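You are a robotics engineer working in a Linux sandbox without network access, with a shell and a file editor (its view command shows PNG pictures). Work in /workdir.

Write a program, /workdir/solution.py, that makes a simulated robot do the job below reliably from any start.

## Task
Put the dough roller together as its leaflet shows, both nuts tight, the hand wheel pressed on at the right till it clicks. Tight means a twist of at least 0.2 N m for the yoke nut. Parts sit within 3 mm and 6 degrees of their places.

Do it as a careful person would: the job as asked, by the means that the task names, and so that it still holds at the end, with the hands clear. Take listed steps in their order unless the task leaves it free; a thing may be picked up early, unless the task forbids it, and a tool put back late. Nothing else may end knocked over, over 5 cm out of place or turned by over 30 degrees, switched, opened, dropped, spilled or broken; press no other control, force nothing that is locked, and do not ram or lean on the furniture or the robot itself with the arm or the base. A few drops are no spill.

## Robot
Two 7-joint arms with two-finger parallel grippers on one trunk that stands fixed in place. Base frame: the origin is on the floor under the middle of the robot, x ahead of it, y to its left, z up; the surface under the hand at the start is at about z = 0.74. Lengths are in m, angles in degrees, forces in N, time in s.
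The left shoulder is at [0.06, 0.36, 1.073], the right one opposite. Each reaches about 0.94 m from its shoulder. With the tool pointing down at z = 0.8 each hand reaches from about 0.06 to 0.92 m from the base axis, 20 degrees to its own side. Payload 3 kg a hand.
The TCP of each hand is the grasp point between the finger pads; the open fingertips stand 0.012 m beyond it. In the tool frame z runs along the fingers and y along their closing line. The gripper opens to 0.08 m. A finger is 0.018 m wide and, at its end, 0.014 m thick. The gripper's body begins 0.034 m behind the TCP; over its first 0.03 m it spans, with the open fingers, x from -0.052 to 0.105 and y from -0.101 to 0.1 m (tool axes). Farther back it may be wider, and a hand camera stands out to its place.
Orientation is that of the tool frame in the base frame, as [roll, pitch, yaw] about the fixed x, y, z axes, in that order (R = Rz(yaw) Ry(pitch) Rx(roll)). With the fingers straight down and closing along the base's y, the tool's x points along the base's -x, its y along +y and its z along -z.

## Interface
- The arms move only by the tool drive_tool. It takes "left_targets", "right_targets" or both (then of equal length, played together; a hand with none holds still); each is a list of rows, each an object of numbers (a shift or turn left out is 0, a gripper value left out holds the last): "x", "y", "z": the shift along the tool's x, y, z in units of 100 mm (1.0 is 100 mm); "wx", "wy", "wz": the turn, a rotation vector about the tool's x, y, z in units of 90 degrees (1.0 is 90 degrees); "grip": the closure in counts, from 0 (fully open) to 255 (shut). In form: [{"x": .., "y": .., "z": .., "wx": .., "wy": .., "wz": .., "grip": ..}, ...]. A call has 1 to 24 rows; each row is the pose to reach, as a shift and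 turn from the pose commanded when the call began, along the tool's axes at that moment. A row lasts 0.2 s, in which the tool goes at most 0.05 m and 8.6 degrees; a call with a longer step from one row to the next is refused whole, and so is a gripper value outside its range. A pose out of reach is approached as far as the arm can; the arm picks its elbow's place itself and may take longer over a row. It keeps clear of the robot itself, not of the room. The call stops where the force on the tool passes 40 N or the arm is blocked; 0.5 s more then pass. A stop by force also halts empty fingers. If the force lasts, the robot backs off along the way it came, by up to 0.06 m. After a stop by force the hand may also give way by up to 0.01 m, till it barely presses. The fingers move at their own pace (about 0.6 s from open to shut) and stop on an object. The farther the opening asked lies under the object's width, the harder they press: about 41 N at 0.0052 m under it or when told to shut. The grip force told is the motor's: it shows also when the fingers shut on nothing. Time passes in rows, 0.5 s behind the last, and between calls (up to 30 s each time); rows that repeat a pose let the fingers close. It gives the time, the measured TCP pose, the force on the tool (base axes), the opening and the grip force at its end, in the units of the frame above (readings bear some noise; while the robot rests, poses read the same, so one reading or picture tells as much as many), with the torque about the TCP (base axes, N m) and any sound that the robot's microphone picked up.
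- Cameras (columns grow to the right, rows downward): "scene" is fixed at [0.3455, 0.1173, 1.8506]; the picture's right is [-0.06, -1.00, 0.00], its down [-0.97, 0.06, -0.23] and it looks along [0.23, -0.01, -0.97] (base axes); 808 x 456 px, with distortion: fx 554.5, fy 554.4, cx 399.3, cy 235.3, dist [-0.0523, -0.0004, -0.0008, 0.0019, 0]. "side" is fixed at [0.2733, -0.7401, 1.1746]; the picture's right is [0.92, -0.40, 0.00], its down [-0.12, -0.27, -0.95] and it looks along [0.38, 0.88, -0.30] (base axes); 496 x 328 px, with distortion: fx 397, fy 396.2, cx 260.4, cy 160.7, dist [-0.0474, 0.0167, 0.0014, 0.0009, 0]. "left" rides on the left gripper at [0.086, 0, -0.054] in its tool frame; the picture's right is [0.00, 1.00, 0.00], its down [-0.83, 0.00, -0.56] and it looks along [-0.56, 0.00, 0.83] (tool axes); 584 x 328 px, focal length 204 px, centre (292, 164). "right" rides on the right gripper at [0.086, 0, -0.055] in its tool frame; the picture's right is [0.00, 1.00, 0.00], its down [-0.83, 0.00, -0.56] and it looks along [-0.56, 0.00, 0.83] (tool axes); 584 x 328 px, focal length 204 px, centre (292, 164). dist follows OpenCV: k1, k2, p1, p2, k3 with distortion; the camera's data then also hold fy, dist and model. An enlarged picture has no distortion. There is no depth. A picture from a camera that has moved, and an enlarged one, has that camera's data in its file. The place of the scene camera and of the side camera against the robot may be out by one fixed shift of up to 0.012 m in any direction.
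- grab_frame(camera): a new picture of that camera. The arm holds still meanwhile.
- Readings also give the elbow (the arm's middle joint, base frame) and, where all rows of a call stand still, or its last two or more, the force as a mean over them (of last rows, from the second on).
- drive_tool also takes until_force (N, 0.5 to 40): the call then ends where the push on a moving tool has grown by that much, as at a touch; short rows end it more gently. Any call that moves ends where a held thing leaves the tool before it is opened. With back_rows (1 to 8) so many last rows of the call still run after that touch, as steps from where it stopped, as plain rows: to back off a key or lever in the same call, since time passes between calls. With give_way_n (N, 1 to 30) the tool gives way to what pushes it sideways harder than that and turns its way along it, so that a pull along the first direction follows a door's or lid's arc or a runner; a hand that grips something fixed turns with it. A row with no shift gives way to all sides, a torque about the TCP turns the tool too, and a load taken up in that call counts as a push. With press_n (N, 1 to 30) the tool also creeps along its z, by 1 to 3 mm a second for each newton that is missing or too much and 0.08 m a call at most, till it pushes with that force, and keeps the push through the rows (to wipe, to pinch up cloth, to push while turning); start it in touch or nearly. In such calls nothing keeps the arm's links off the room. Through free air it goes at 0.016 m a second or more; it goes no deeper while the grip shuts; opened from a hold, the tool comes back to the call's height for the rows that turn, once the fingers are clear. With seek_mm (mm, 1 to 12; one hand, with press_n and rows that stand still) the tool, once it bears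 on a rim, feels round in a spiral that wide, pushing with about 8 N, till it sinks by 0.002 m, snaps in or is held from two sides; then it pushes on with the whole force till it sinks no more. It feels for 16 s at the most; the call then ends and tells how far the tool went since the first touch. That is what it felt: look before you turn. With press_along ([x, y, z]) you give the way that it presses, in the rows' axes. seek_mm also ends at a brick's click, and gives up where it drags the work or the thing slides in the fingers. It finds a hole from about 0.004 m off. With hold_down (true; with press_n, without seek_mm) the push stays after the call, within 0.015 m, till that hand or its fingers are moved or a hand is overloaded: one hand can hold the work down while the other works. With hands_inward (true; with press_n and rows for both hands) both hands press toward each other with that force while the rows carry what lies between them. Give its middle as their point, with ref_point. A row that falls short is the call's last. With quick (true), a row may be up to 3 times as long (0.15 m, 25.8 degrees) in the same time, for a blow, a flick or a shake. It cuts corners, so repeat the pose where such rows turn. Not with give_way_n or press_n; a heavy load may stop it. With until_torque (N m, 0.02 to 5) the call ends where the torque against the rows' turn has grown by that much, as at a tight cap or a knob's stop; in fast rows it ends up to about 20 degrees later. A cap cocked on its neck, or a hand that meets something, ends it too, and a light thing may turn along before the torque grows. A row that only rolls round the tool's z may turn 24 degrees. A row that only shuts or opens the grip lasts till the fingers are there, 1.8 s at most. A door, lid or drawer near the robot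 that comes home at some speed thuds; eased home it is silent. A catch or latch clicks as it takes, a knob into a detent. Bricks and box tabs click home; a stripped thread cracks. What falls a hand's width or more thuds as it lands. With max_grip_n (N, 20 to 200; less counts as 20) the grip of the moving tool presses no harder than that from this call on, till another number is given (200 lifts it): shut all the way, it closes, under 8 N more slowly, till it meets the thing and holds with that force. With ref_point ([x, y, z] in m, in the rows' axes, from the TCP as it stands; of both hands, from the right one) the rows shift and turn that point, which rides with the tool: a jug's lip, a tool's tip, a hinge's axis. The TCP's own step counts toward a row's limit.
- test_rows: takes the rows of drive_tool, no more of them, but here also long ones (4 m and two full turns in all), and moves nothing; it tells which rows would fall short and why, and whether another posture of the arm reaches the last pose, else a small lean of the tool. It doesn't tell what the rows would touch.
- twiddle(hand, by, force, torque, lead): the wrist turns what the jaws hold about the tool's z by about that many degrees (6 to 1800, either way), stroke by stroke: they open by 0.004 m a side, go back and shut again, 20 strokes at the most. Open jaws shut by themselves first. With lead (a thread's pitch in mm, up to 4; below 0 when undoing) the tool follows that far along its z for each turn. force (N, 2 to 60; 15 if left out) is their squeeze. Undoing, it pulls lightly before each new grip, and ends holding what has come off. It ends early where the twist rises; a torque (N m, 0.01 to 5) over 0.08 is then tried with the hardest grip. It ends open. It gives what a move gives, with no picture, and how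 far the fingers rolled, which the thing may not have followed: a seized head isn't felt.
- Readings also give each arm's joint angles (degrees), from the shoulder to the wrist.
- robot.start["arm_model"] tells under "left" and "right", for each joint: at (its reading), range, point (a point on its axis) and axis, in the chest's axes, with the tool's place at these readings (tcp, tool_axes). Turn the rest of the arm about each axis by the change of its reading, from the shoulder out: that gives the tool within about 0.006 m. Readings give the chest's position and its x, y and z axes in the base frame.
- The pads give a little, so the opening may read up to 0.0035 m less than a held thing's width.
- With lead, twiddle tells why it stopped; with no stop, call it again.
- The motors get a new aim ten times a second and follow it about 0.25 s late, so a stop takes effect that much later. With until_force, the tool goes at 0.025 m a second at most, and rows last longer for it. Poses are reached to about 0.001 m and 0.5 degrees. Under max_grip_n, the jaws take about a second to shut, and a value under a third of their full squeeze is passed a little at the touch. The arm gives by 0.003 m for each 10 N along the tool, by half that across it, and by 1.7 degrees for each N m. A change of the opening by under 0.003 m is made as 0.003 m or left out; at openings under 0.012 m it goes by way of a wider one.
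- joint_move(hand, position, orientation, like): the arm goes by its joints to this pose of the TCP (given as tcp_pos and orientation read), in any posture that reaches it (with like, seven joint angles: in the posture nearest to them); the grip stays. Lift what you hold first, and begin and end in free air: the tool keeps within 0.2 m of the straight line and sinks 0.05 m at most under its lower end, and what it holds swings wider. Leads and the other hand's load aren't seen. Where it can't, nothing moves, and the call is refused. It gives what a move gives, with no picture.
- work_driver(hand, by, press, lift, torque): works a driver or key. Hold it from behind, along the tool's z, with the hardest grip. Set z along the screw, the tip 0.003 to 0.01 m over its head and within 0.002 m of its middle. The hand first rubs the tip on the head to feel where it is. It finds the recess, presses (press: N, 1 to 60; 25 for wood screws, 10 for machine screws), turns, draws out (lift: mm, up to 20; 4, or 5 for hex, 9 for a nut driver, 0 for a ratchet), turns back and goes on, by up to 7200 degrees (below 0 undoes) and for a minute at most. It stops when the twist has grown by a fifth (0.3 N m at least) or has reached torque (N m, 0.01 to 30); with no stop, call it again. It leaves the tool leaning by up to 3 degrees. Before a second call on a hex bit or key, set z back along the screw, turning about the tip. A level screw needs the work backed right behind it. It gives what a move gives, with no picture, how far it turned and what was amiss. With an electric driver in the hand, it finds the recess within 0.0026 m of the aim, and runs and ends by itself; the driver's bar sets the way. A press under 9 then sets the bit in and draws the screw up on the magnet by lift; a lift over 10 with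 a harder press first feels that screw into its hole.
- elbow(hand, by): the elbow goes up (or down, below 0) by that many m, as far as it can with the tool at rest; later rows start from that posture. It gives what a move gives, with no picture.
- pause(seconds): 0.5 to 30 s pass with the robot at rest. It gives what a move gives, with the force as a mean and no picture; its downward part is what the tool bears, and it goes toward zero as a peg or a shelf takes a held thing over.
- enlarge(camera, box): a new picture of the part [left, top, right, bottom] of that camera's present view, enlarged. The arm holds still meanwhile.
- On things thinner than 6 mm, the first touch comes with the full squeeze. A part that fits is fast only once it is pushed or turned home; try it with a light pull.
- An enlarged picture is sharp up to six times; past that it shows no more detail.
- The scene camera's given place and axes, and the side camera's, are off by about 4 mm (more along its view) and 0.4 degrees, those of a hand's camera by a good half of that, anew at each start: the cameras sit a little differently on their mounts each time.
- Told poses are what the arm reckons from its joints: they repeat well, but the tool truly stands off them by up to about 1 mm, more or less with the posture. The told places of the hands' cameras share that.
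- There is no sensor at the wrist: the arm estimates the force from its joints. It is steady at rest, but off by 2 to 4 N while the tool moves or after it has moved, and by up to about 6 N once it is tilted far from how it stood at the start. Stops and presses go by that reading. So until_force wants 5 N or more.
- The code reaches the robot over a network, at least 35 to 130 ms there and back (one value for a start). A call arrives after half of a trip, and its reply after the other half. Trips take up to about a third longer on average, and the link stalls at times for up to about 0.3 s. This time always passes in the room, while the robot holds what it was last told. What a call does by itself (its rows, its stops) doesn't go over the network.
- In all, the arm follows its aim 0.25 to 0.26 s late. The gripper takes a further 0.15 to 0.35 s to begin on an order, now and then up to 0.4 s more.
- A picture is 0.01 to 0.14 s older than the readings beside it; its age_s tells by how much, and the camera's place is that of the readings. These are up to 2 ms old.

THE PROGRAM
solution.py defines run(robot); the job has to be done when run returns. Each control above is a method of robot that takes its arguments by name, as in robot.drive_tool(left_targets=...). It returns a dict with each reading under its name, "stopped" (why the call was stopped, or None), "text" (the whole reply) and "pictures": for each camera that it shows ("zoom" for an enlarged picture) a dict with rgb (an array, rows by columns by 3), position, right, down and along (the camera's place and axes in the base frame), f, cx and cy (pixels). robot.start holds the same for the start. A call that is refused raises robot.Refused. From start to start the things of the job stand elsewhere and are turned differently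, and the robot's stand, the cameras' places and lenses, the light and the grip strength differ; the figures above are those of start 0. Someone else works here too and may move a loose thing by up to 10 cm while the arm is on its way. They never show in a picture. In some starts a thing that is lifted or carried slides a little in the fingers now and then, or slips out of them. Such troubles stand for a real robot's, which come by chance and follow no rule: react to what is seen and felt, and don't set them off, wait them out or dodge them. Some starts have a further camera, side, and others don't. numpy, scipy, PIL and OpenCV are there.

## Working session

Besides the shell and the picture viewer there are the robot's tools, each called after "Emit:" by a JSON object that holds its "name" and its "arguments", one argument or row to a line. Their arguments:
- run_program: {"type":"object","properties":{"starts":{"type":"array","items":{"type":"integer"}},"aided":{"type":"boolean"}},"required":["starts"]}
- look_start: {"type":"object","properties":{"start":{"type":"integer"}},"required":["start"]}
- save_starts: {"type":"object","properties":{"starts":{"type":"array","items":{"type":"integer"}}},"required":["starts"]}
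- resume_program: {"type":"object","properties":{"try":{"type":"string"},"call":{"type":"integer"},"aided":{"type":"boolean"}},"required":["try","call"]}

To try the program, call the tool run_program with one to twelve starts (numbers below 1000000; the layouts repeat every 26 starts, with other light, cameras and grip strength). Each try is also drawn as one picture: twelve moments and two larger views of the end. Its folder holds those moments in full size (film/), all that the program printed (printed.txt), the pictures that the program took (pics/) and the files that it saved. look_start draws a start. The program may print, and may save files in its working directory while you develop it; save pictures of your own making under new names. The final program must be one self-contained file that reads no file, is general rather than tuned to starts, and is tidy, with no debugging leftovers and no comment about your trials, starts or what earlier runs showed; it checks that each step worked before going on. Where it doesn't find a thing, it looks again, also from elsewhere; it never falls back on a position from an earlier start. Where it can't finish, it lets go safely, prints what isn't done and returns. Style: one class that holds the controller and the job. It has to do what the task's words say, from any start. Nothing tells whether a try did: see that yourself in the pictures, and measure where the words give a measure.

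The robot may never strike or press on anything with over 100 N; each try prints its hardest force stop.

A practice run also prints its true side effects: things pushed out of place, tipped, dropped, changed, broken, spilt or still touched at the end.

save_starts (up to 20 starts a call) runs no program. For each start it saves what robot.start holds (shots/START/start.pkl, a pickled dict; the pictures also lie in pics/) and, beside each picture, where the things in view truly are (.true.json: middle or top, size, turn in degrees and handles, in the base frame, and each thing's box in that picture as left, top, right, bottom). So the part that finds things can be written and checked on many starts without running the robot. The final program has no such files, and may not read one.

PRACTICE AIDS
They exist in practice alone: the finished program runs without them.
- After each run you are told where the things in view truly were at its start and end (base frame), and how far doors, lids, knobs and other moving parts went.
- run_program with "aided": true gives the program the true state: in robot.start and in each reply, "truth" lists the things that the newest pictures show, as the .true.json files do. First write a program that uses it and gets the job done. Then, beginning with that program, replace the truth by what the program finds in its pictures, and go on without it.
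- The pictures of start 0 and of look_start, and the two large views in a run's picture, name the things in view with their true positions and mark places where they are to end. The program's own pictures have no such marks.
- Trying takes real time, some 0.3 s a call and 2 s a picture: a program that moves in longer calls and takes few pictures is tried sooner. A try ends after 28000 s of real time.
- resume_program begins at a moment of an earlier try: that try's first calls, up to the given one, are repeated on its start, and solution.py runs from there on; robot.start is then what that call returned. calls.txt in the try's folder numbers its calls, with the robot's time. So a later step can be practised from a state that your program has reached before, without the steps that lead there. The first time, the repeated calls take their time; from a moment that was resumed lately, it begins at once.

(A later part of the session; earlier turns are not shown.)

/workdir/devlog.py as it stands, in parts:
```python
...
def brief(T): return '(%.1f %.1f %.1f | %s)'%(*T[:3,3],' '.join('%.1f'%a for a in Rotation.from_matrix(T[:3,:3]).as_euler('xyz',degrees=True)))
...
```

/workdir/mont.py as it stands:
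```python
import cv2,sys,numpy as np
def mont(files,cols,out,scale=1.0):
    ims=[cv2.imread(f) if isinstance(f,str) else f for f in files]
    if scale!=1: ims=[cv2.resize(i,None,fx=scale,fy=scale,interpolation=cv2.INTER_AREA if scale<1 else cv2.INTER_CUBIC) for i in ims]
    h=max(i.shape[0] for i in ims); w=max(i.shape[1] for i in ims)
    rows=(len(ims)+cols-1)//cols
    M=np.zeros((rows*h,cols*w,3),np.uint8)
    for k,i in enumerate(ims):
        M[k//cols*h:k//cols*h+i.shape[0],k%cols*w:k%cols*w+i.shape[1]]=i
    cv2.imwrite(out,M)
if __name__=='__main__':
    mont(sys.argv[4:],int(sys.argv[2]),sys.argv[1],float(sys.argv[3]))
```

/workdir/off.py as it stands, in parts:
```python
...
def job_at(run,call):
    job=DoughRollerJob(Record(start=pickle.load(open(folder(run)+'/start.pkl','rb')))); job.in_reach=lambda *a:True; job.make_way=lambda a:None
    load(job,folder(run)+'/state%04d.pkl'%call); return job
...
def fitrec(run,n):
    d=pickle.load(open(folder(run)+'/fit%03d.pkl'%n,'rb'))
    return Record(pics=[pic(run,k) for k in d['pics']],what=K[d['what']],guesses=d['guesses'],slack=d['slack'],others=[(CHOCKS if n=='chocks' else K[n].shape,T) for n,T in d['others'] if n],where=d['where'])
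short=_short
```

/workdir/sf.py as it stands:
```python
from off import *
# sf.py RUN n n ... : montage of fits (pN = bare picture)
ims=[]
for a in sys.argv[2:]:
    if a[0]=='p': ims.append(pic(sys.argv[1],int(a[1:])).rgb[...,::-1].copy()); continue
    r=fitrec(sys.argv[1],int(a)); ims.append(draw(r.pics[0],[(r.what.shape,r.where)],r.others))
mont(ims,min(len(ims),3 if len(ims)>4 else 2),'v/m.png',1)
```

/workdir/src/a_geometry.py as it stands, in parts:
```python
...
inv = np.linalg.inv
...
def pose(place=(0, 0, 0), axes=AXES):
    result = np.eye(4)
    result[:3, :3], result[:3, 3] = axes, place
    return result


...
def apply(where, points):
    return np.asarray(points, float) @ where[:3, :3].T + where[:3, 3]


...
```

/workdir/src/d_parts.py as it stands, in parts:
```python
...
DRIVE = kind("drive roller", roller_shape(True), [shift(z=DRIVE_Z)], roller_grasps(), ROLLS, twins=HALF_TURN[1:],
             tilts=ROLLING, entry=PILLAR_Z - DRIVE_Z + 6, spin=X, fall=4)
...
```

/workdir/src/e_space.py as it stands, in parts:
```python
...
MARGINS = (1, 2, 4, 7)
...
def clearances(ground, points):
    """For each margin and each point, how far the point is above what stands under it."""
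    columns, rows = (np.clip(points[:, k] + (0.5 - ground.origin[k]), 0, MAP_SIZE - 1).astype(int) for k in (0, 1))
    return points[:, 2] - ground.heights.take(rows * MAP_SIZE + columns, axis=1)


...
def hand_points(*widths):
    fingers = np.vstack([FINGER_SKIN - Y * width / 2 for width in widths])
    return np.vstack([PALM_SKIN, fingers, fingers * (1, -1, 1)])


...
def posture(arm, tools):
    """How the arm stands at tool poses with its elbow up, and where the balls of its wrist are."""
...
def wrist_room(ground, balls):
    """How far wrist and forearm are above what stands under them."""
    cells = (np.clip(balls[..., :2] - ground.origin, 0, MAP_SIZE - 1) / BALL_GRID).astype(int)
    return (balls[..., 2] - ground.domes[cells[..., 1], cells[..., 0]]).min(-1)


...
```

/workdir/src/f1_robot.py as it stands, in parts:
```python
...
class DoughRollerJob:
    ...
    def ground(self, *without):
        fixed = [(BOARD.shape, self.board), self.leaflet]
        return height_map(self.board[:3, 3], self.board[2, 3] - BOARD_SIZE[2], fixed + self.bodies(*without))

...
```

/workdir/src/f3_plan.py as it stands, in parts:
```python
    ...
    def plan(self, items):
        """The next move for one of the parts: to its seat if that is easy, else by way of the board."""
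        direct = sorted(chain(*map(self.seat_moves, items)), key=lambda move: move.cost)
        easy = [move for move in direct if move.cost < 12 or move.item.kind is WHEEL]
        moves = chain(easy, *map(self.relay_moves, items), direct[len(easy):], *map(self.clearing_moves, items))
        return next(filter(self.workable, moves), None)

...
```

```bash
cd /workdir; awk '/< plan <move drive roller left cost 8.9/{f=1} f{print; n++} n>48{exit}' runs/031_start30/log.txt | cut -c1-235; sed -n '360,385p' runs/031_start30/log.txt | cut -c1-235
```

```text
< plan <move drive roller left cost 8.9 lift 2.8 w 36/46 grasp (24.0 -3.2 8.4 | 159.0 0.0 -180.0) to S(0.0 0.0 66.7 | -6.0 0.0 0.0)> cpu 0.2
   . 173  (792.7 38.7 843.8 | 155.7 6.7 42.9) F [-0.3, -1.4, -1.4] T [0.13, -0.04, -0.05] w 46.4 
> locate #174 t219 left <drive roller (872.7 74.0 770.0 | -0.0 0.4 -135.2)>
   fit084 p175 drive roller 0.44/63 (872.7 74.6 770.2 | -0.0 0.5 -135.0) d [-0.44 -0.44  0.11 -0.    0.13  0.11] n4
   fit085 p175 drive roller 0.44/63 (872.7 74.6 770.3 | 0.0 0.6 -135.0) d [-0.01 -0.03  0.1   0.    0.11  0.03] n2
   rec086 p175 drive roller 0.44/64 (872.7 74.7 770.4 | 0.0 0.7 -135.0)
> take #175 t219
   . 177 9 (853.7 61.2 776.9 | 159.1 -0.6 44.7) F [0.5, 0.2, 2.3] T [-0.05, 0.08, -0.08] w 46.4 
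   feel left 2.0 [ 0.98 -0.96  1.49] wrist err [-1. -3.  0.] [ 2. -3.  1.] bend 52 str 709 Q left [18.5, 75.5, 2.3, 45.8, 10.0, 40.2, -123.3]
   . 178  (853.6 59.7 777.3 | 159.2 -0.8 44.7) F [1.7, -2.5, 2.0] T [0.01, -0.01, -0.14] w 35.7 
   . 179 16 (852.8 59.4 806.8 | 159.3 -0.5 45.0) F [0.5, -1.5, -4.2] T [0.03, 0.12, -0.04] w 35.7 
   feel left 1.0 [0.14 0.84 0.5 ] wrist err [-1. -2.  1.] [ 2. -3.  2.] bend 53 str 705 Q left [18.5, 70.8, 2.4, 49.9, 9.7, 40.8, -122.5]
> insert #179 t228
 > sight #183 t234
    fit087 p184 drive roller 0.42/29 (687.2 -13.5 911.2 | -5.9 -1.8 -60.8) d [-0.26 -0.3  -0.21  0.   -1.84 -0.98] n1
    fit088 p184 drive roller 0.44/33 (687.3 -13.5 910.8 | -5.9 -2.1 -61.0) d [-0.2  -0.14 -0.51  0.   -2.1  -1.26] n36
    fit089 p184 frame 0.62/229 (685.9 -13.4 752.1 | -0.1 0.0 -59.8) d [-0.45 -1.39 -0.61 -0.06  0.    0.18] n1
    fit090 p184 frame 0.62/229 (685.9 -13.4 752.1 | -0.1 0.0 -59.7) d [-0.48 -1.43 -0.64 -0.07  0.    0.22] n1
 < sight True cpu 1.3
   . 186 9 (697.7 -35.0 881.2 | 165.2 -2.0 121.0) F [1.3, 0.4, -4.1] T [-0.16, 0.12, 0.02] w 35.4 
   feel left 0.6 [-0.03 -0.36  0.46] wrist err [0. 0. 0.] [ 1. -0.  0.] bend 63 str 646 Q left [40.8, 46.6, -8.7, 79.0, -10.3, 51.0, -17.9]
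 > sight #186 t238
    fit091 p187 drive roller 0.40/37 (686.8 -13.2 874.6 | -6.2 -0.3 -60.2) d [ 0.16  0.19  0.41 -0.   -0.32 -0.46] n1
    fit092 p187 drive roller 0.39/38 (686.8 -13.2 874.7 | -6.2 -0.2 -60.2) d [ 0.15  0.16  0.5  -0.   -0.22 -0.47] n36
    fit093 p187 frame 0.56/248 (686.3 -13.7 752.1 | -0.1 0.1 -59.8) d [ 0.44  0.1  -0.02  0.02  0.03 -0.07] n1
    fit094 p187 frame 0.56/248 (686.3 -13.7 752.1 | -0.1 0.1 -59.9) d [ 0.45  0.1  -0.02  0.02  0.03 -0.07] n1
 < sight True cpu 1.4
   . 190 9 (697.2 -35.2 868.3 | 165.0 -2.3 121.5) F [2.2, 1.4, -4.4] T [-0.1, 0.05, -0.05] w 35.4 
   feel left 0.5 [ 0.44  0.13 -0.21] wrist err [-0.  1. -1.] [ 0.  0. -1.] bend 63 str 647 Q left [41.0, 47.9, -8.9, 78.8, -10.6, 50.2, -17.0]
   ! 191 drive_tool left stopped in row 14 (left hand): the force on the tool changed by as much as was asked; the commanded pose now l 
   . 191 9 (697.7 -36.2 834.5 | 165.3 -1.9 121.2) F [1.0, -0.7, -1.4] T [-0.12, -0.01, -0.04] w 35.4 
   feel left 6.6 [-0.72  0.13 -6.53] wrist err [ 0.  0. -1.] [ 0. -0. -1.] bend 60 str 649 Q left [40.4, 51.2, -8.3, 78.2, -10.6, 47.3, -16.7]
   . 193 9 (697.5 -35.5 881.5 | 164.9 -2.6 121.3) F [1.5, -0.7, -5.4] T [-0.02, 0.08, -0.09] w 35.4 
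   feel left 0.4 [ 0.04  0.05 -0.41] wrist err [0. 0. 0.] [ 0.  0. -0.] bend 64 str 648 Q left [40.8, 46.9, -8.5, 78.3, -11.1, 51.9, -17.3]
 > sight #193 t247
    fit095 p194 drive roller 0.37/37 (686.6 -13.8 874.8 | -5.9 0.4 -60.0) d [ 0.2  -0.02 -0.37  0.    0.1  -0.09] n1
    fit096 p194 drive roller 0.37/38 (686.6 -13.9 874.7 | -5.9 0.3 -60.1) d [ 0.23  0.03 -0.52  0.    0.01 -0.14] n36
    fit097 p194 frame 0.56/237 (686.2 -13.5 752.0 | -0.1 0.1 -59.9) d [-0.2   0.07 -0.11  0.    0.04 -0.04] n1
    fit098 p194 frame 0.56/236 (686.2 -13.5 752.0 | -0.1 0.1 -59.9) d [-0.2   0.08 -0.11  0.    0.04 -0.04] n1
 < sight True cpu 1.4
   . 197 9 (697.9 -35.5 868.7 | 164.9 -2.5 121.8) F [0.9, 1.0, -3.6] T [-0.3, 0.08, 0.02] w 35.4 
   feel left 0.6 [-0.5  -0.17 -0.34] wrist err [-0. -0. -0.] [-0. -0. -0.] bend 63 str 649 Q left [40.8, 48.1, -8.5, 78.2, -11.1, 50.9, -16.5]
   ! 198 drive_tool left stopped in row 14 (left hand): the force on the tool changed by as much as was asked; the commanded pose now l 
   . 198 9 (697.4 -35.9 834.5 | 165.4 -2.1 121.1) F [0.6, -1.0, -0.6] T [-0.2, 0.03, -0.13] w 35.4 
   feel left 6.3 [-0.66  0.4  -6.26] wrist err [ 0. -0.  1.] [ 0. -1.  1.] bend 60 str 649 Q left [40.1, 51.1, -7.8, 78.0, -11.0, 47.6, -16.6]
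   . 200 9 (697.6 -35.3 881.0 | 165.1 -2.4 121.6) F [2.0, -0.7, -4.9] T [0.0, 0.07, 0.01] w 35.7 
   feel left 0.4 [-0.16  0.01  0.36] wrist err [-0. -1. -0.] [-0. -0.  0.] bend 64 str 648 Q left [40.4, 46.9, -7.9, 78.3, -11.2, 51.8, -16.9]
 > sight #200 t257
    fit099 p201 drive roller 0.36/37 (686.7 -13.7 874.3 | -6.1 -0.1 -59.8) d [ 0.04  0.21  0.04  0.   -0.24 -0.08] n1
    fit139 p271 drive roller 0.42/35 (686.7 -13.3 874.8 | -6.0 0.4 -59.7) d [-0.31 -0.08 -0.11  0.   -0.15 -0.02] n1
    fit140 p271 drive roller 0.42/36 (686.7 -13.3 874.8 | -6.0 0.4 -59.7) d [-0.32 -0.07 -0.15 -0.   -0.18 -0.02] n36
    fit141 p271 frame 0.55/241 (686.0 -13.4 752.1 | -0.1 0.3 -59.9) d [ 0.06  0.   -0.01 -0.    0.    0.02] n1
    fit142 p271 frame 0.55/241 (686.0 -13.4 752.1 | -0.1 0.3 -59.9) d [ 0.06  0.   -0.01 -0.    0.    0.03] n1
 < sight True cpu 1.1
   . 274 9 (697.0 -33.5 868.1 | 164.9 -3.8 121.7) F [2.0, -1.0, -4.4] T [-0.02, 0.07, -0.03] w 35.7 
   feel left 0.4 [ 0.25 -0.31  0.16] wrist err [2. 1. 1.] [-0.  4.  1.] bend 65 str 651 Q left [37.9, 48.2, -4.5, 77.2, -15.1, 53.0, -14.9]
   ! 275 drive_tool left stopped in row 13 (left hand): the force on the tool passed its limit at 40 N (the readings are from after the 
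   . 275 9 (696.3 -35.4 836.0 | 164.9 -3.7 121.7) F [0.9, -0.2, -4.0] T [-0.01, -0.04, 0.02] w 35.7 
   feel left 8.0 [-1.19  1.17 -7.86] wrist err [2. 2. 1.] [-0.  4.  1.] bend 62 str 652 Q left [37.9, 51.4, -4.5, 76.6, -15.3, 50.5, -14.0]
   . 277 9 (697.3 -34.9 881.3 | 164.9 -3.8 121.7) F [1.9, 0.0, -4.9] T [-0.01, 0.14, -0.05] w 35.7 
   feel left 0.9 [ 0.84  0.16 -0.04] wrist err [2. 1. 1.] [-0.  4.  1.] bend 66 str 652 Q left [37.8, 47.3, -4.2, 76.8, -15.1, 54.3, -15.1]
 > sight #277 t364
    fit143 p278 drive roller 0.40/35 (686.1 -13.3 874.8 | -6.0 0.4 -59.7) d [ 0.3   0.12 -0.07  0.   -0.01  0.  ] n1
    fit144 p278 drive roller 0.40/34 (686.2 -13.3 874.7 | -6.0 0.4 -59.7) d [ 0.32  0.14 -0.09  0.   -0.03 -0.01] n36
    fit145 p278 frame 0.55/244 (686.2 -13.5 752.0 | -0.1 0.3 -59.9) d [ 0.2   0.1  -0.1   0.    0.   -0.04] n1
    fit146 p278 frame 0.55/244 (686.2 -13.5 752.0 | -0.1 0.3 -59.9) d [ 0.2   0.1  -0.1   0.   -0.   -0.04] n1
 < sight True cpu 1.0
   . 281 9 (699.3 -37.3 868.4 | 164.9 -3.6 121.3) F [1.7, -0.7, -3.1] T [-0.09, 0.13, 0.08] w 35.7 
   feel left 0.7 [-0.49 -0.43 -0.18] wrist err [2. 1. 1.] [-0.  4.  1.] bend 65 str 654 Q left [37.7, 48.9, -4.1, 76.0, -15.2, 53.3, -15.2]
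   ! 282 drive_tool left stopped in row 14 (left hand): the force on the tool changed by as much as was asked; the commanded pose now l 
   . 282 9 (698.8 -36.5 835.9 | 165.4 -3.6 121.2) F [2.0, 0.3, -3.6] T [-0.17, 0.14, 0.0] w 35.4 
   feel left 7.8 [ 0.31 -0.48 -7.8 ] wrist err [2. 1. 1.] [-1.  4.  1.] bend 63 str 655 Q left [37.3, 51.8, -3.8, 75.7, -15.2, 50.8, -14.8]
< insert FAILED cpu 20.5
> review #283 t373
 > find_frame #283 t373
```

```bash
cd /workdir; cat > t27.py <<'E'
from off import *
job=job_at('031_start30',169); F=fitrec('031_start30',93).where
def T(p,e): return pose(p,Rotation.from_euler('xyz',e,degrees=True).as_matrix())
for tool in (T((697.7,-36.2,834.5),(165.3,-1.9,121.2)),T((696.3,-35.4,836.0),(164.9,-3.7,121.7))):
    L=inv(F)@tool; print('tool in frame',brief(L))
    job.frame=F; g=job.ground([p for p in job.parts if p.kind is DRIVE][0])
    P=hand_points(35.5); C=clearances(g,apply(tool,P))
    for m in range(4):
        i=C[m].argmin(); print(' margin',MARGINS[m],'clear %.1f'%C[m,i],'tool pt',P[i].round(),'frame pt',apply(L,P[i]).round())
    print(' wrist room',wrist_room(g,posture(job.arms[0],tool).balls))
m=job.plan([p for p in job.parts if p.kind is DRIVE]); print(short(m)); tool=m.goal@m.grasp; print(brief(inv(job.frame)@tool))
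E
OMP_NUM_THREADS=1 python3 t27.py; python3 sf.py 031_start30 91 93
```

```text
tool in frame (25.1 -1.6 82.4 | 165.2 -1.8 -178.9)
 margin 1 clear 4.0 tool pt [-46.  -9. -48.] frame pt [ 72. -22. 125.]
 margin 2 clear 3.7 tool pt [-52.  -9. -48.] frame pt [ 79. -22. 125.]
 margin 4 clear 3.7 tool pt [-52.  -9. -48.] frame pt [ 79. -22. 125.]
 margin 7 clear 2.2 tool pt [-52. -16. -48.] frame pt [ 79. -28. 123.]
 wrist room 122.20986250839701
tool in frame (23.7 -2.4 83.9 | 164.8 -3.6 -178.4)
 margin 1 clear 3.8 tool pt [-46.  -9. -48.] frame pt [ 72. -23. 125.]
 margin 2 clear 3.4 tool pt [-52.  -9. -48.] frame pt [ 79. -23. 124.]
 margin 4 clear 3.4 tool pt [-52.  -9. -48.] frame pt [ 79. -23. 124.]
 margin 7 clear 1.8 tool pt [-52. -16. -48.] frame pt [ 79. -29. 123.]
 wrist room 132.1545623527088
<move drive roller left cost 8.9 lift 2.8 w 36/46 grasp (24.0 -3.2 8.4 | 159.0 0.0 -180.0) to S(0.0 0.0 66.7 | -6.0 0.0 0.0)>
(24.0 -2.3 75.4 | 165.0 0.0 180.0)
```

View /workdir/v/m.png

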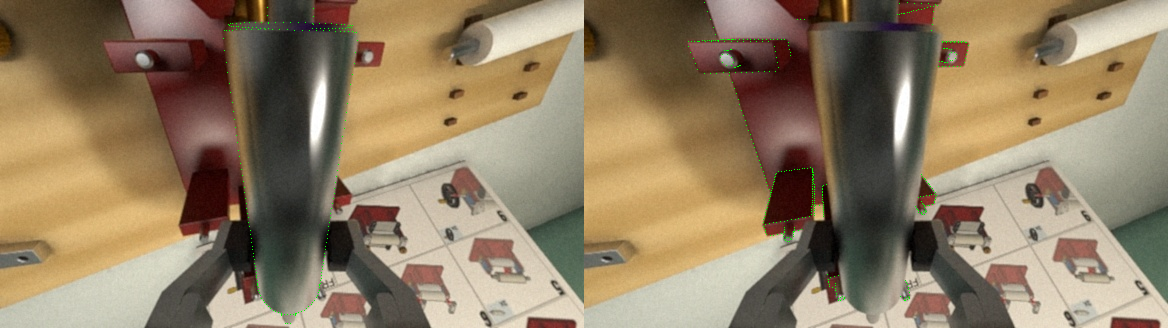

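```bash
cd /workdir && wc -l src/*.py && cat build.sh
```

```text
   80 src/a_geometry.py
  230 src/b_shapes.py
  258 src/c_vision.py
  237 src/d_parts.py
  259 src/e_space.py
  178 src/f1_robot.py
  145 src/f2_find.py
  183 src/f3_plan.py
  353 src/f4_work.py
 1923 total
#!/bin/sh
# build.sh -> final ; build.sh x.py -> dev build with logging and x.py
cd /workdir
if [ -z "$1" ]; then cat src/*.py > solution.py; else cat src/*.py devlog.py "$@" > solution.py; fi
python3 -c "import ast;ast.parse(open('solution.py').read())"
```

```bash
cd /workdir && cat src/a_geometry.py src/b_shapes.py
```

```text
"""Assemble the dough roller as its leaflet shows.

Lengths are in mm and angles in degrees; poses are 4 x 4 matrices. Every part has an edge model
that is fitted to the hand cameras' pictures, and grasps are planned against a height map of what
stands on the table.
"""
from contextlib import suppress
from heapq import heappop, heappush
from itertools import chain, combinations, islice, product, takewhile
from types import SimpleNamespace as Record

import cv2
import numpy as np
from scipy import fft
from scipy.linalg import block_diag, eigvalsh
from scipy.ndimage import gaussian_filter, maximum_filter1d
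from scipy.optimize import least_squares
from scipy.spatial import KDTree
from scipy.spatial.transform import Rotation

# ---------------------------------------------------------------------------------------- poses

X, Y, Z = AXES = np.eye(3)
SAME = np.eye(4)
inv = np.linalg.inv
norm = np.linalg.norm


def pose(place=(0, 0, 0), axes=AXES):
    result = np.eye(4)
    result[:3, :3], result[:3, 3] = axes, place
    return result


def shift(x=0.0, y=0.0, z=0.0):
    return pose((x, y, z))


def turn(axis, angle):
    return pose(axes=cv2.Rodrigues(np.radians(angle) * np.asarray(axis, float))[0])


def motion(step):
    """The pose for a shift (first three values) and a rotation vector (last three)."""
    return pose(step[:3], turn(step[3:], 1.0)[:3, :3])


def step_of(move):
    return np.r_[move[:3, 3], Rotation.from_matrix(move[:3, :3]).as_rotvec(degrees=True)]


def gap(first, second):
    """Distance and angle between two poses."""
    step = step_of(inv(first) @ second)
    return norm(step[:3]), norm(step[3:])


def apply(where, points):
    return np.asarray(points, float) @ where[:3, :3].T + where[:3, 3]


def unit(vectors):
    return vectors / (np.sqrt(dot(vectors, vectors))[..., None] + 1e-9)


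def dot(first, second):
    return np.einsum("...i,...i", first, second)


def heading(vector):
    return np.degrees(np.arctan2(vector[1], vector[0]))


def wrap(angle):
    return (angle + 180) % 360 - 180


DOWN = turn(Y, 180)


# --------------------------------------------------------------------------------------- shapes
# A shape has edges (rows of point and direction), boxes (two corners) and rods (start, axis,
# radius, length). Boxes and rods hide edges and stand in the hand's way.

def line(start, end, spacing=1.5):
    start, end = np.array(start, float), np.array(end, float)
    length = norm(end - start)
    count = max(2, round(length / spacing))
    along = 0.7 + (length - 1.4) * (np.arange(count) + 0.5) / count
    direction = (end - start) / length
    return np.c_[start + along[:, None] * direction, np.tile(direction, (count, 1))]


def arc(centre, axis, radius, first=0, last=360, spacing=1.5):
    count = max(6, round(np.radians(last - first) * radius / spacing))
    angle = np.radians(first + (np.arange(count) + 0.5) / count * (last - first))[:, None]
    u, v = AXES[(axis + 1) % 3], AXES[(axis + 2) % 3]
    return np.c_[centre + radius * (np.cos(angle) * u + np.sin(angle) * v),
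                 np.cos(angle) * v - np.sin(angle) * u]


def corners(box):
    return np.array(list(product(*zip(*box))), float)


def outline(box, spacing=1.5):
    points = corners(box)
    return np.vstack([line(points[i], points[i | bit], spacing)
                      for i in range(8) for bit in (1, 2, 4) if not i & bit])


def shape(edges=(), boxes=(), rods=(), outlined=None):
    """The first `outlined` rods (all if None) also show their silhouettes."""
    boxes = np.sort(np.array(boxes, float).reshape(-1, 2, 3), axis=1)
    rods = [(np.array(start, float), *rest) for start, *rest in rods]
    ends = [corners(box) for box in boxes]
    for start, axis, radius, length in rods:
        across = radius * (1 - AXES[axis])
        ends.append(np.array([start - across, start + across + length * AXES[axis]]))
    ends = np.vstack(ends)
    bounds = np.array([ends.min(0), ends.max(0)])
    return Record(edges=np.vstack([np.empty((0, 6)), *edges]), boxes=boxes, rods=rods,
                  outlined=rods[:outlined], bounds=bounds, radius=norm(ends, axis=1).max())


SIGNS = list(product((-1, 1), repeat=2))
SLOT_X, SLOT_Z = 75.0, 44.7
PIN_Y, PILLAR_Z, PIN_Z, STUD_Z = 19.2, 110.6, 122.0, 132.0
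POST_X, POST_Y, POST_Z, POST_PIN_Z = 52.0, 48.0, 77.7, 89.0
BEARING_H, SPACER_H, YOKE_H, NUT_H, CHUTE_H = 22.0, 36.6, 12.0, 14.0, 14.0
STUB_START, STUB_END, HUB_X, RIM_X = 90.0, 108.0, -11.8, 7.5
BOARD_SIZE = np.array([760.0, 340.0, 12.0])
BASE_CORNER = np.array([94.6, 74.4, 14.0])


def frame_shape():
    """Origin under the base; the studs are at the back (+y) and the wheel goes to the right (+x)."""
    boxes = [[(*-BASE_CORNER[:2], 1.5), BASE_CORNER]]
    edges, rods = [outline(boxes[0], 4)], []
    for i, j in SIGNS:
        pillar = [(i * 69, j * 12.5, 14), (i * 81, j * 26, PILLAR_Z)]
        post = [(i * 46.2, j * 32.2, 14), (i * 57.7, j * 63.7, POST_Z)]
        boxes += [pillar, post, [(i * 69, 0, 14), (i * 81, j * 12.5, SLOT_Z)]]
        upright = outline(pillar, 2.5)
        edges += [upright[(abs(upright[:, 1]) > 13) | (upright[:, 2] > SLOT_Z)], outline(post, 2.5),
                  line((i * (SLOT_X + 6 * j), -12.5, SLOT_Z), (i * (SLOT_X + 6 * j), 12.5, SLOT_Z))]
        for foot, top in (((i * SLOT_X, j * PIN_Y, PILLAR_Z), STUD_Z if j > 0 else PIN_Z),
                          ((i * POST_X, j * POST_Y, POST_Z), POST_PIN_Z)):
            rods.append((foot, 2, 3.0, top - foot[2] - 1))
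            edges.append(arc((*foot[:2], top), 2, 2.0))
    return shape(edges, boxes, rods)


def block_shape(height, grooved):
    """An H-shaped block that slides between two pillars, with grooves in the given end faces."""
    top, groove = height / 2, 6.2
    floor = -top + groove * (-1 in grooved)
    boxes, edges = [[(-6.9, -11.7, floor), (6.9, 11.7, top - groove)]], []
    for i, j in SIGNS:
        boxes += [[(i * 6.9, j * groove, -top), (i * 11.85, j * 16.9, top)],
                  [(0, j * groove, -top), (i * 6.9, j * 11.7, top)],
                  [(i * 6.9, 0, floor), (i * 11.85, j * groove, top - groove)]]
        path = [(0, 11.7), (6.9, 11.7), (6.9, 16.9), (11.85, 16.9)]
        edges += [line((i * x, j * y, -top), (i * x, j * y, top)) for x, y in path[1:]]
        for end in (-1, 1):
            rim = path + ([(11.85, groove), (0, groove)] if end in grooved else [(11.85, 0)])
            points = [(i * x, j * y, end * top) for x, y in rim]
            edges += [line(a, b) for a, b in zip(points, points[1:])]
    for i, end in product((-1, 1), grooved):
        edges.append(arc((i * 11.85, 0, end * (top + 0.3)), 0, groove + 0.1, 95 + 90 * end, 265 + 90 * end))
    return shape(edges, boxes)


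def roller_shape(stub):
    rods = [((-61, 0, 0), 0, 18.0, 122), ((-89.5, 0, 0), 0, 6.0, 28.5), ((61, 0, 0), 0, 6.0, 28.5)]
    edges = [arc((i * x, 0, 0), 0, radius) for i in (-1, 1) for x, radius in ((60.7, 18), (62, 16.7), (89.7, 5.7))]
    if stub:
        rods.append(((89.5, 0, 0), 0, 4.9, STUB_END - STUB_START))
        edges.append(arc((STUB_END - 0.5, 0, 0), 0, 4.7))
    return shape(edges, rods=rods)


def yoke_shape():
    box = [(-9.7, -30, -YOKE_H / 2), (9.7, 30, YOKE_H / 2)]
    holes = [arc((0, j * PIN_Y, k * YOKE_H / 2), 2, 3.65, spacing=0.8) for j, k in SIGNS]
    return shape([outline(box), *holes], [box])


def nut_shape():
    edges = [arc((0, 0, k * z), 2, radius, spacing=spacing) for k in (-1, 1)
             for z, radius, spacing in ((7, 13.25, 1.2), (7, 4.1, 0.8), (6, 14.0, 2.0))]
    return shape(edges, rods=[((0, 0, -6), 2, 14.0, 12), ((0, 0, -7), 2, 13.2, NUT_H)], outlined=1)


def chute_shape():
    low, plate = -CHUTE_H / 2, 2.8 - CHUTE_H / 2
    boxes, edges = [[(-45.1, -27.9, low), (45.1, 27.9, plate)]], []
    for i in (-1, 1):
        boxes.append([(i * 45.1, -27.9, low), (i * 59, 27.9, -low)])
        edges += [outline(boxes[-1], 2), line((i * 45.1, -27.9, plate), (i * 45.1, 27.9, plate), 2),
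                  line((-45.1, i * 27.9, plate), (45.1, i * 27.9, plate), 2),
                  *(arc((i * POST_X, 0, z), 2, 3.7, spacing=1.0) for z in (low, -low))]
    return shape(edges, boxes)


def wheel_shape():
    """Axis along x, the handle on the +x side at +y. A ring of short rods stands for the rim."""
    rods = [((HUB_X, 0, 0), 0, 12.0, RIM_X - HUB_X), ((13, 35, 0), 0, 5.5, 15), ((RIM_X, 35, 0), 0, 4.0, 23.5)]
    rods += [((-RIM_X, 36 * np.cos(a), 36 * np.sin(a)), 0, 3.6, 15) for a in np.radians(range(0, 360, 9))]
    edges = [arc((x, 0, 0), 0, radius) for x in (HUB_X, RIM_X) for radius in (12.0, 5.45)]
    edges += [arc((i * x, 0, 0), 0, radius, spacing=2.5)
              for i in (-1, 1) for x, radius in ((5.5, 40.0), (7.55, 38.0), (7.55, 32.0))]
    return shape([*edges, arc((31, 35, 0), 0, 4.0)], rods=rods, outlined=2)


def board_shape():
    """Origin in the middle of the top; +y is the back. Chocks and a cradle hold rollers and wheel."""
    top = [(*-BOARD_SIZE[:2] / 2, -BOARD_SIZE[2]), (*BOARD_SIZE[:2] / 2, 0)]
    chocks = [[(-275 + i * 44, y + j * 13, 0), (-275 + i * 57, y + j * 22, 8)] for y in (50, 120) for i, j in SIGNS]
    cradle = [[(336 + i * 8, 64, 0), (336 + i * 16, 138, 23)] for i in (-1, 1)]
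    cradle += [[(320, 101 + j * 27, 0), (352, 101 + j * 37, 23)] for j in (-1, 1)]
    edges = outline(top, 10)
    return shape([edges[edges[:, 2] == 0]], [top, *chocks, *cradle])


def leaflet_shape(margin=0.0):
    """A leaning sheet with a printed grid, the origin in the middle of its foot; steps fill it out."""
    lines = [((-210, up), (210, up)) for up in (0, 93, 176, 260, 297)] + [((x, 0), (x, 297)) for x in (-210, -101, 210)]
    lines += [((0, 93), (0, 260)), ((101, 93), (101, 260)), ((50, 8), (50, 93))]
    sheet = shift(0, 6, 5) @ turn(X, 60)
    steps = [[(-210 - margin, 9.3 * k - 3, 0), (210 + margin, 200 + margin, 16.1 * k + 4)] for k in range(17)]
    return shape([line(*apply(sheet, np.c_[ends, (0, 0)]), 4) for ends in lines], steps)


def finger_shape(width):
    """Both fingers in the tool frame, at the given opening."""
    slices = ((9, 0, 14, -7, 12), (10, 8, 19, -13, -6), (10.5, 12, 23.5, -19, -13), (10.5, 12, 26.5, -34, -19))
    return shape(boxes=[[(-x, j * (width / 2 + near), low), (x, j * (width / 2 + far), high)]
                        for j in (-1, 1) for x, near, far, low, high in slices])


def pad_shape(width):
    """The edges of the black finger pads that face the hand's camera."""
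    paths = [((8.75, 9.5, -5.5), (8.75, 9.5, 7)), ((-8, 7.8, -6.5), (8, 7.8, -6.5)), ((8.75, 1, 9.3), (8.75, 9, 9.3)),
             ((8.75, 1, -5.7), (8.75, 9, -5.7)), ((-8.75, 1, -5.7), (-8.75, 8, -5.7))]
    return shape([line(*(path + Y * width / 2) * (1, j, 1), 0.4) for path in paths for j in (-1, 1)], HOUSING.boxes)


# The gripper's body, the block on its back, its camera with the bracket, and the wrist.
PALM = shape(boxes=[[(-21, -101, -60), (21, 101, -35)], [(-29, -101, -150), (29, 101, -60)],
                    [(-51, -21, -86), (-27, 21, -49)], [(76, -13, -84), (101, 13, -49)],
                    [(101, -13, -84), (111, 13, -57)], [(28, -6, -104), (80, 6, -68)],
                    [(-46, -46, -210), (46, 46, -105)]])
HOUSING = shape(boxes=PALM.boxes[:2])


def solids(body, where):
    """The corners of boxes that together fill a body."""
    boxes = list(body.boxes)
    for start, axis, radius, length in body.rods:
        for angle in np.radians((15, 35, 55, 75)):
            half = radius * 1.06 * (np.cos(angle) * AXES[axis - 1] + np.sin(angle) * AXES[axis - 2])
            boxes.append([start - half, start + half + length * AXES[axis]])
    return apply(where, np.array(boxes)[:, list(product((0, 1), repeat=3)), (0, 1, 2)])


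def hidden(body, points, eye):
    """Which points the body hides from the eye, all in the body's own frame."""
    rays = eye - points + 1e-9
    low = (body.boxes[:, 0, None] + 0.15 - points) / rays
    high = (body.boxes[:, 1, None] - 0.15 - points) / rays
    enter, leave = np.minimum(low, high).max(2), np.maximum(low, high).min(2)
    result = ((enter < leave) & (leave > 0) & (enter < 1)).any(0)
    for start, axis, radius, length in body.rods:
        offset, across = points - start, 1 - AXES[axis]
        a, b = rays ** 2 @ across, (offset * rays) @ across
        spread = b * b - a * (offset ** 2 @ across - (radius - 0.15) ** 2)
        root = np.sqrt(np.maximum(spread, 0))
        ends = (np.array([[0.15], [length - 0.15]]) - offset[:, axis]) / rays[:, axis]
        enter, leave = np.maximum((-b - root) / a, ends.min(0)), np.minimum((root - b) / a, ends.max(0))
        result |= (enter < leave) & (leave > 0) & (enter < 1)
    return result


def touches(body, points, margin):
    """Whether any of the points, in the body's own frame, lies in it or this close to it."""
    points = points[((points > body.bounds[0] - margin) & (points < body.bounds[1] + margin)).all(1)]
    hits = [((points > low - margin) & (points < high + margin)).all(1) for low, high in body.boxes]
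    for start, axis, radius, length in body.rods:
        offset = points - start
        hits.append((offset ** 2 @ (1 - AXES[axis]) < (radius + margin) ** 2)
                    & (abs(offset[:, axis] - length / 2) < length / 2 + margin))
    return np.any(hits)


def seen_edges(body, eye):
    """The edges and silhouettes that show from the eye, in the body's own frame."""
    edges = [body.edges]
    for start, axis, radius, length in body.outlined:
        toward = (eye - start) * (1 - AXES[axis])
        distance = max(norm(toward), radius)
        toward, ratio = toward / distance, radius / distance
        aside = np.cross(AXES[axis], toward) * np.sqrt(1 - ratio ** 2)
        for side in (-1, 1):
            foot = start + radius * (ratio * toward + side * aside)
            edges.append(line(foot, foot + length * AXES[axis], 1.5 + length / 100))
    edges = np.vstack(edges)
    return edges[~hidden(body, edges[:, :3], eye)]
```

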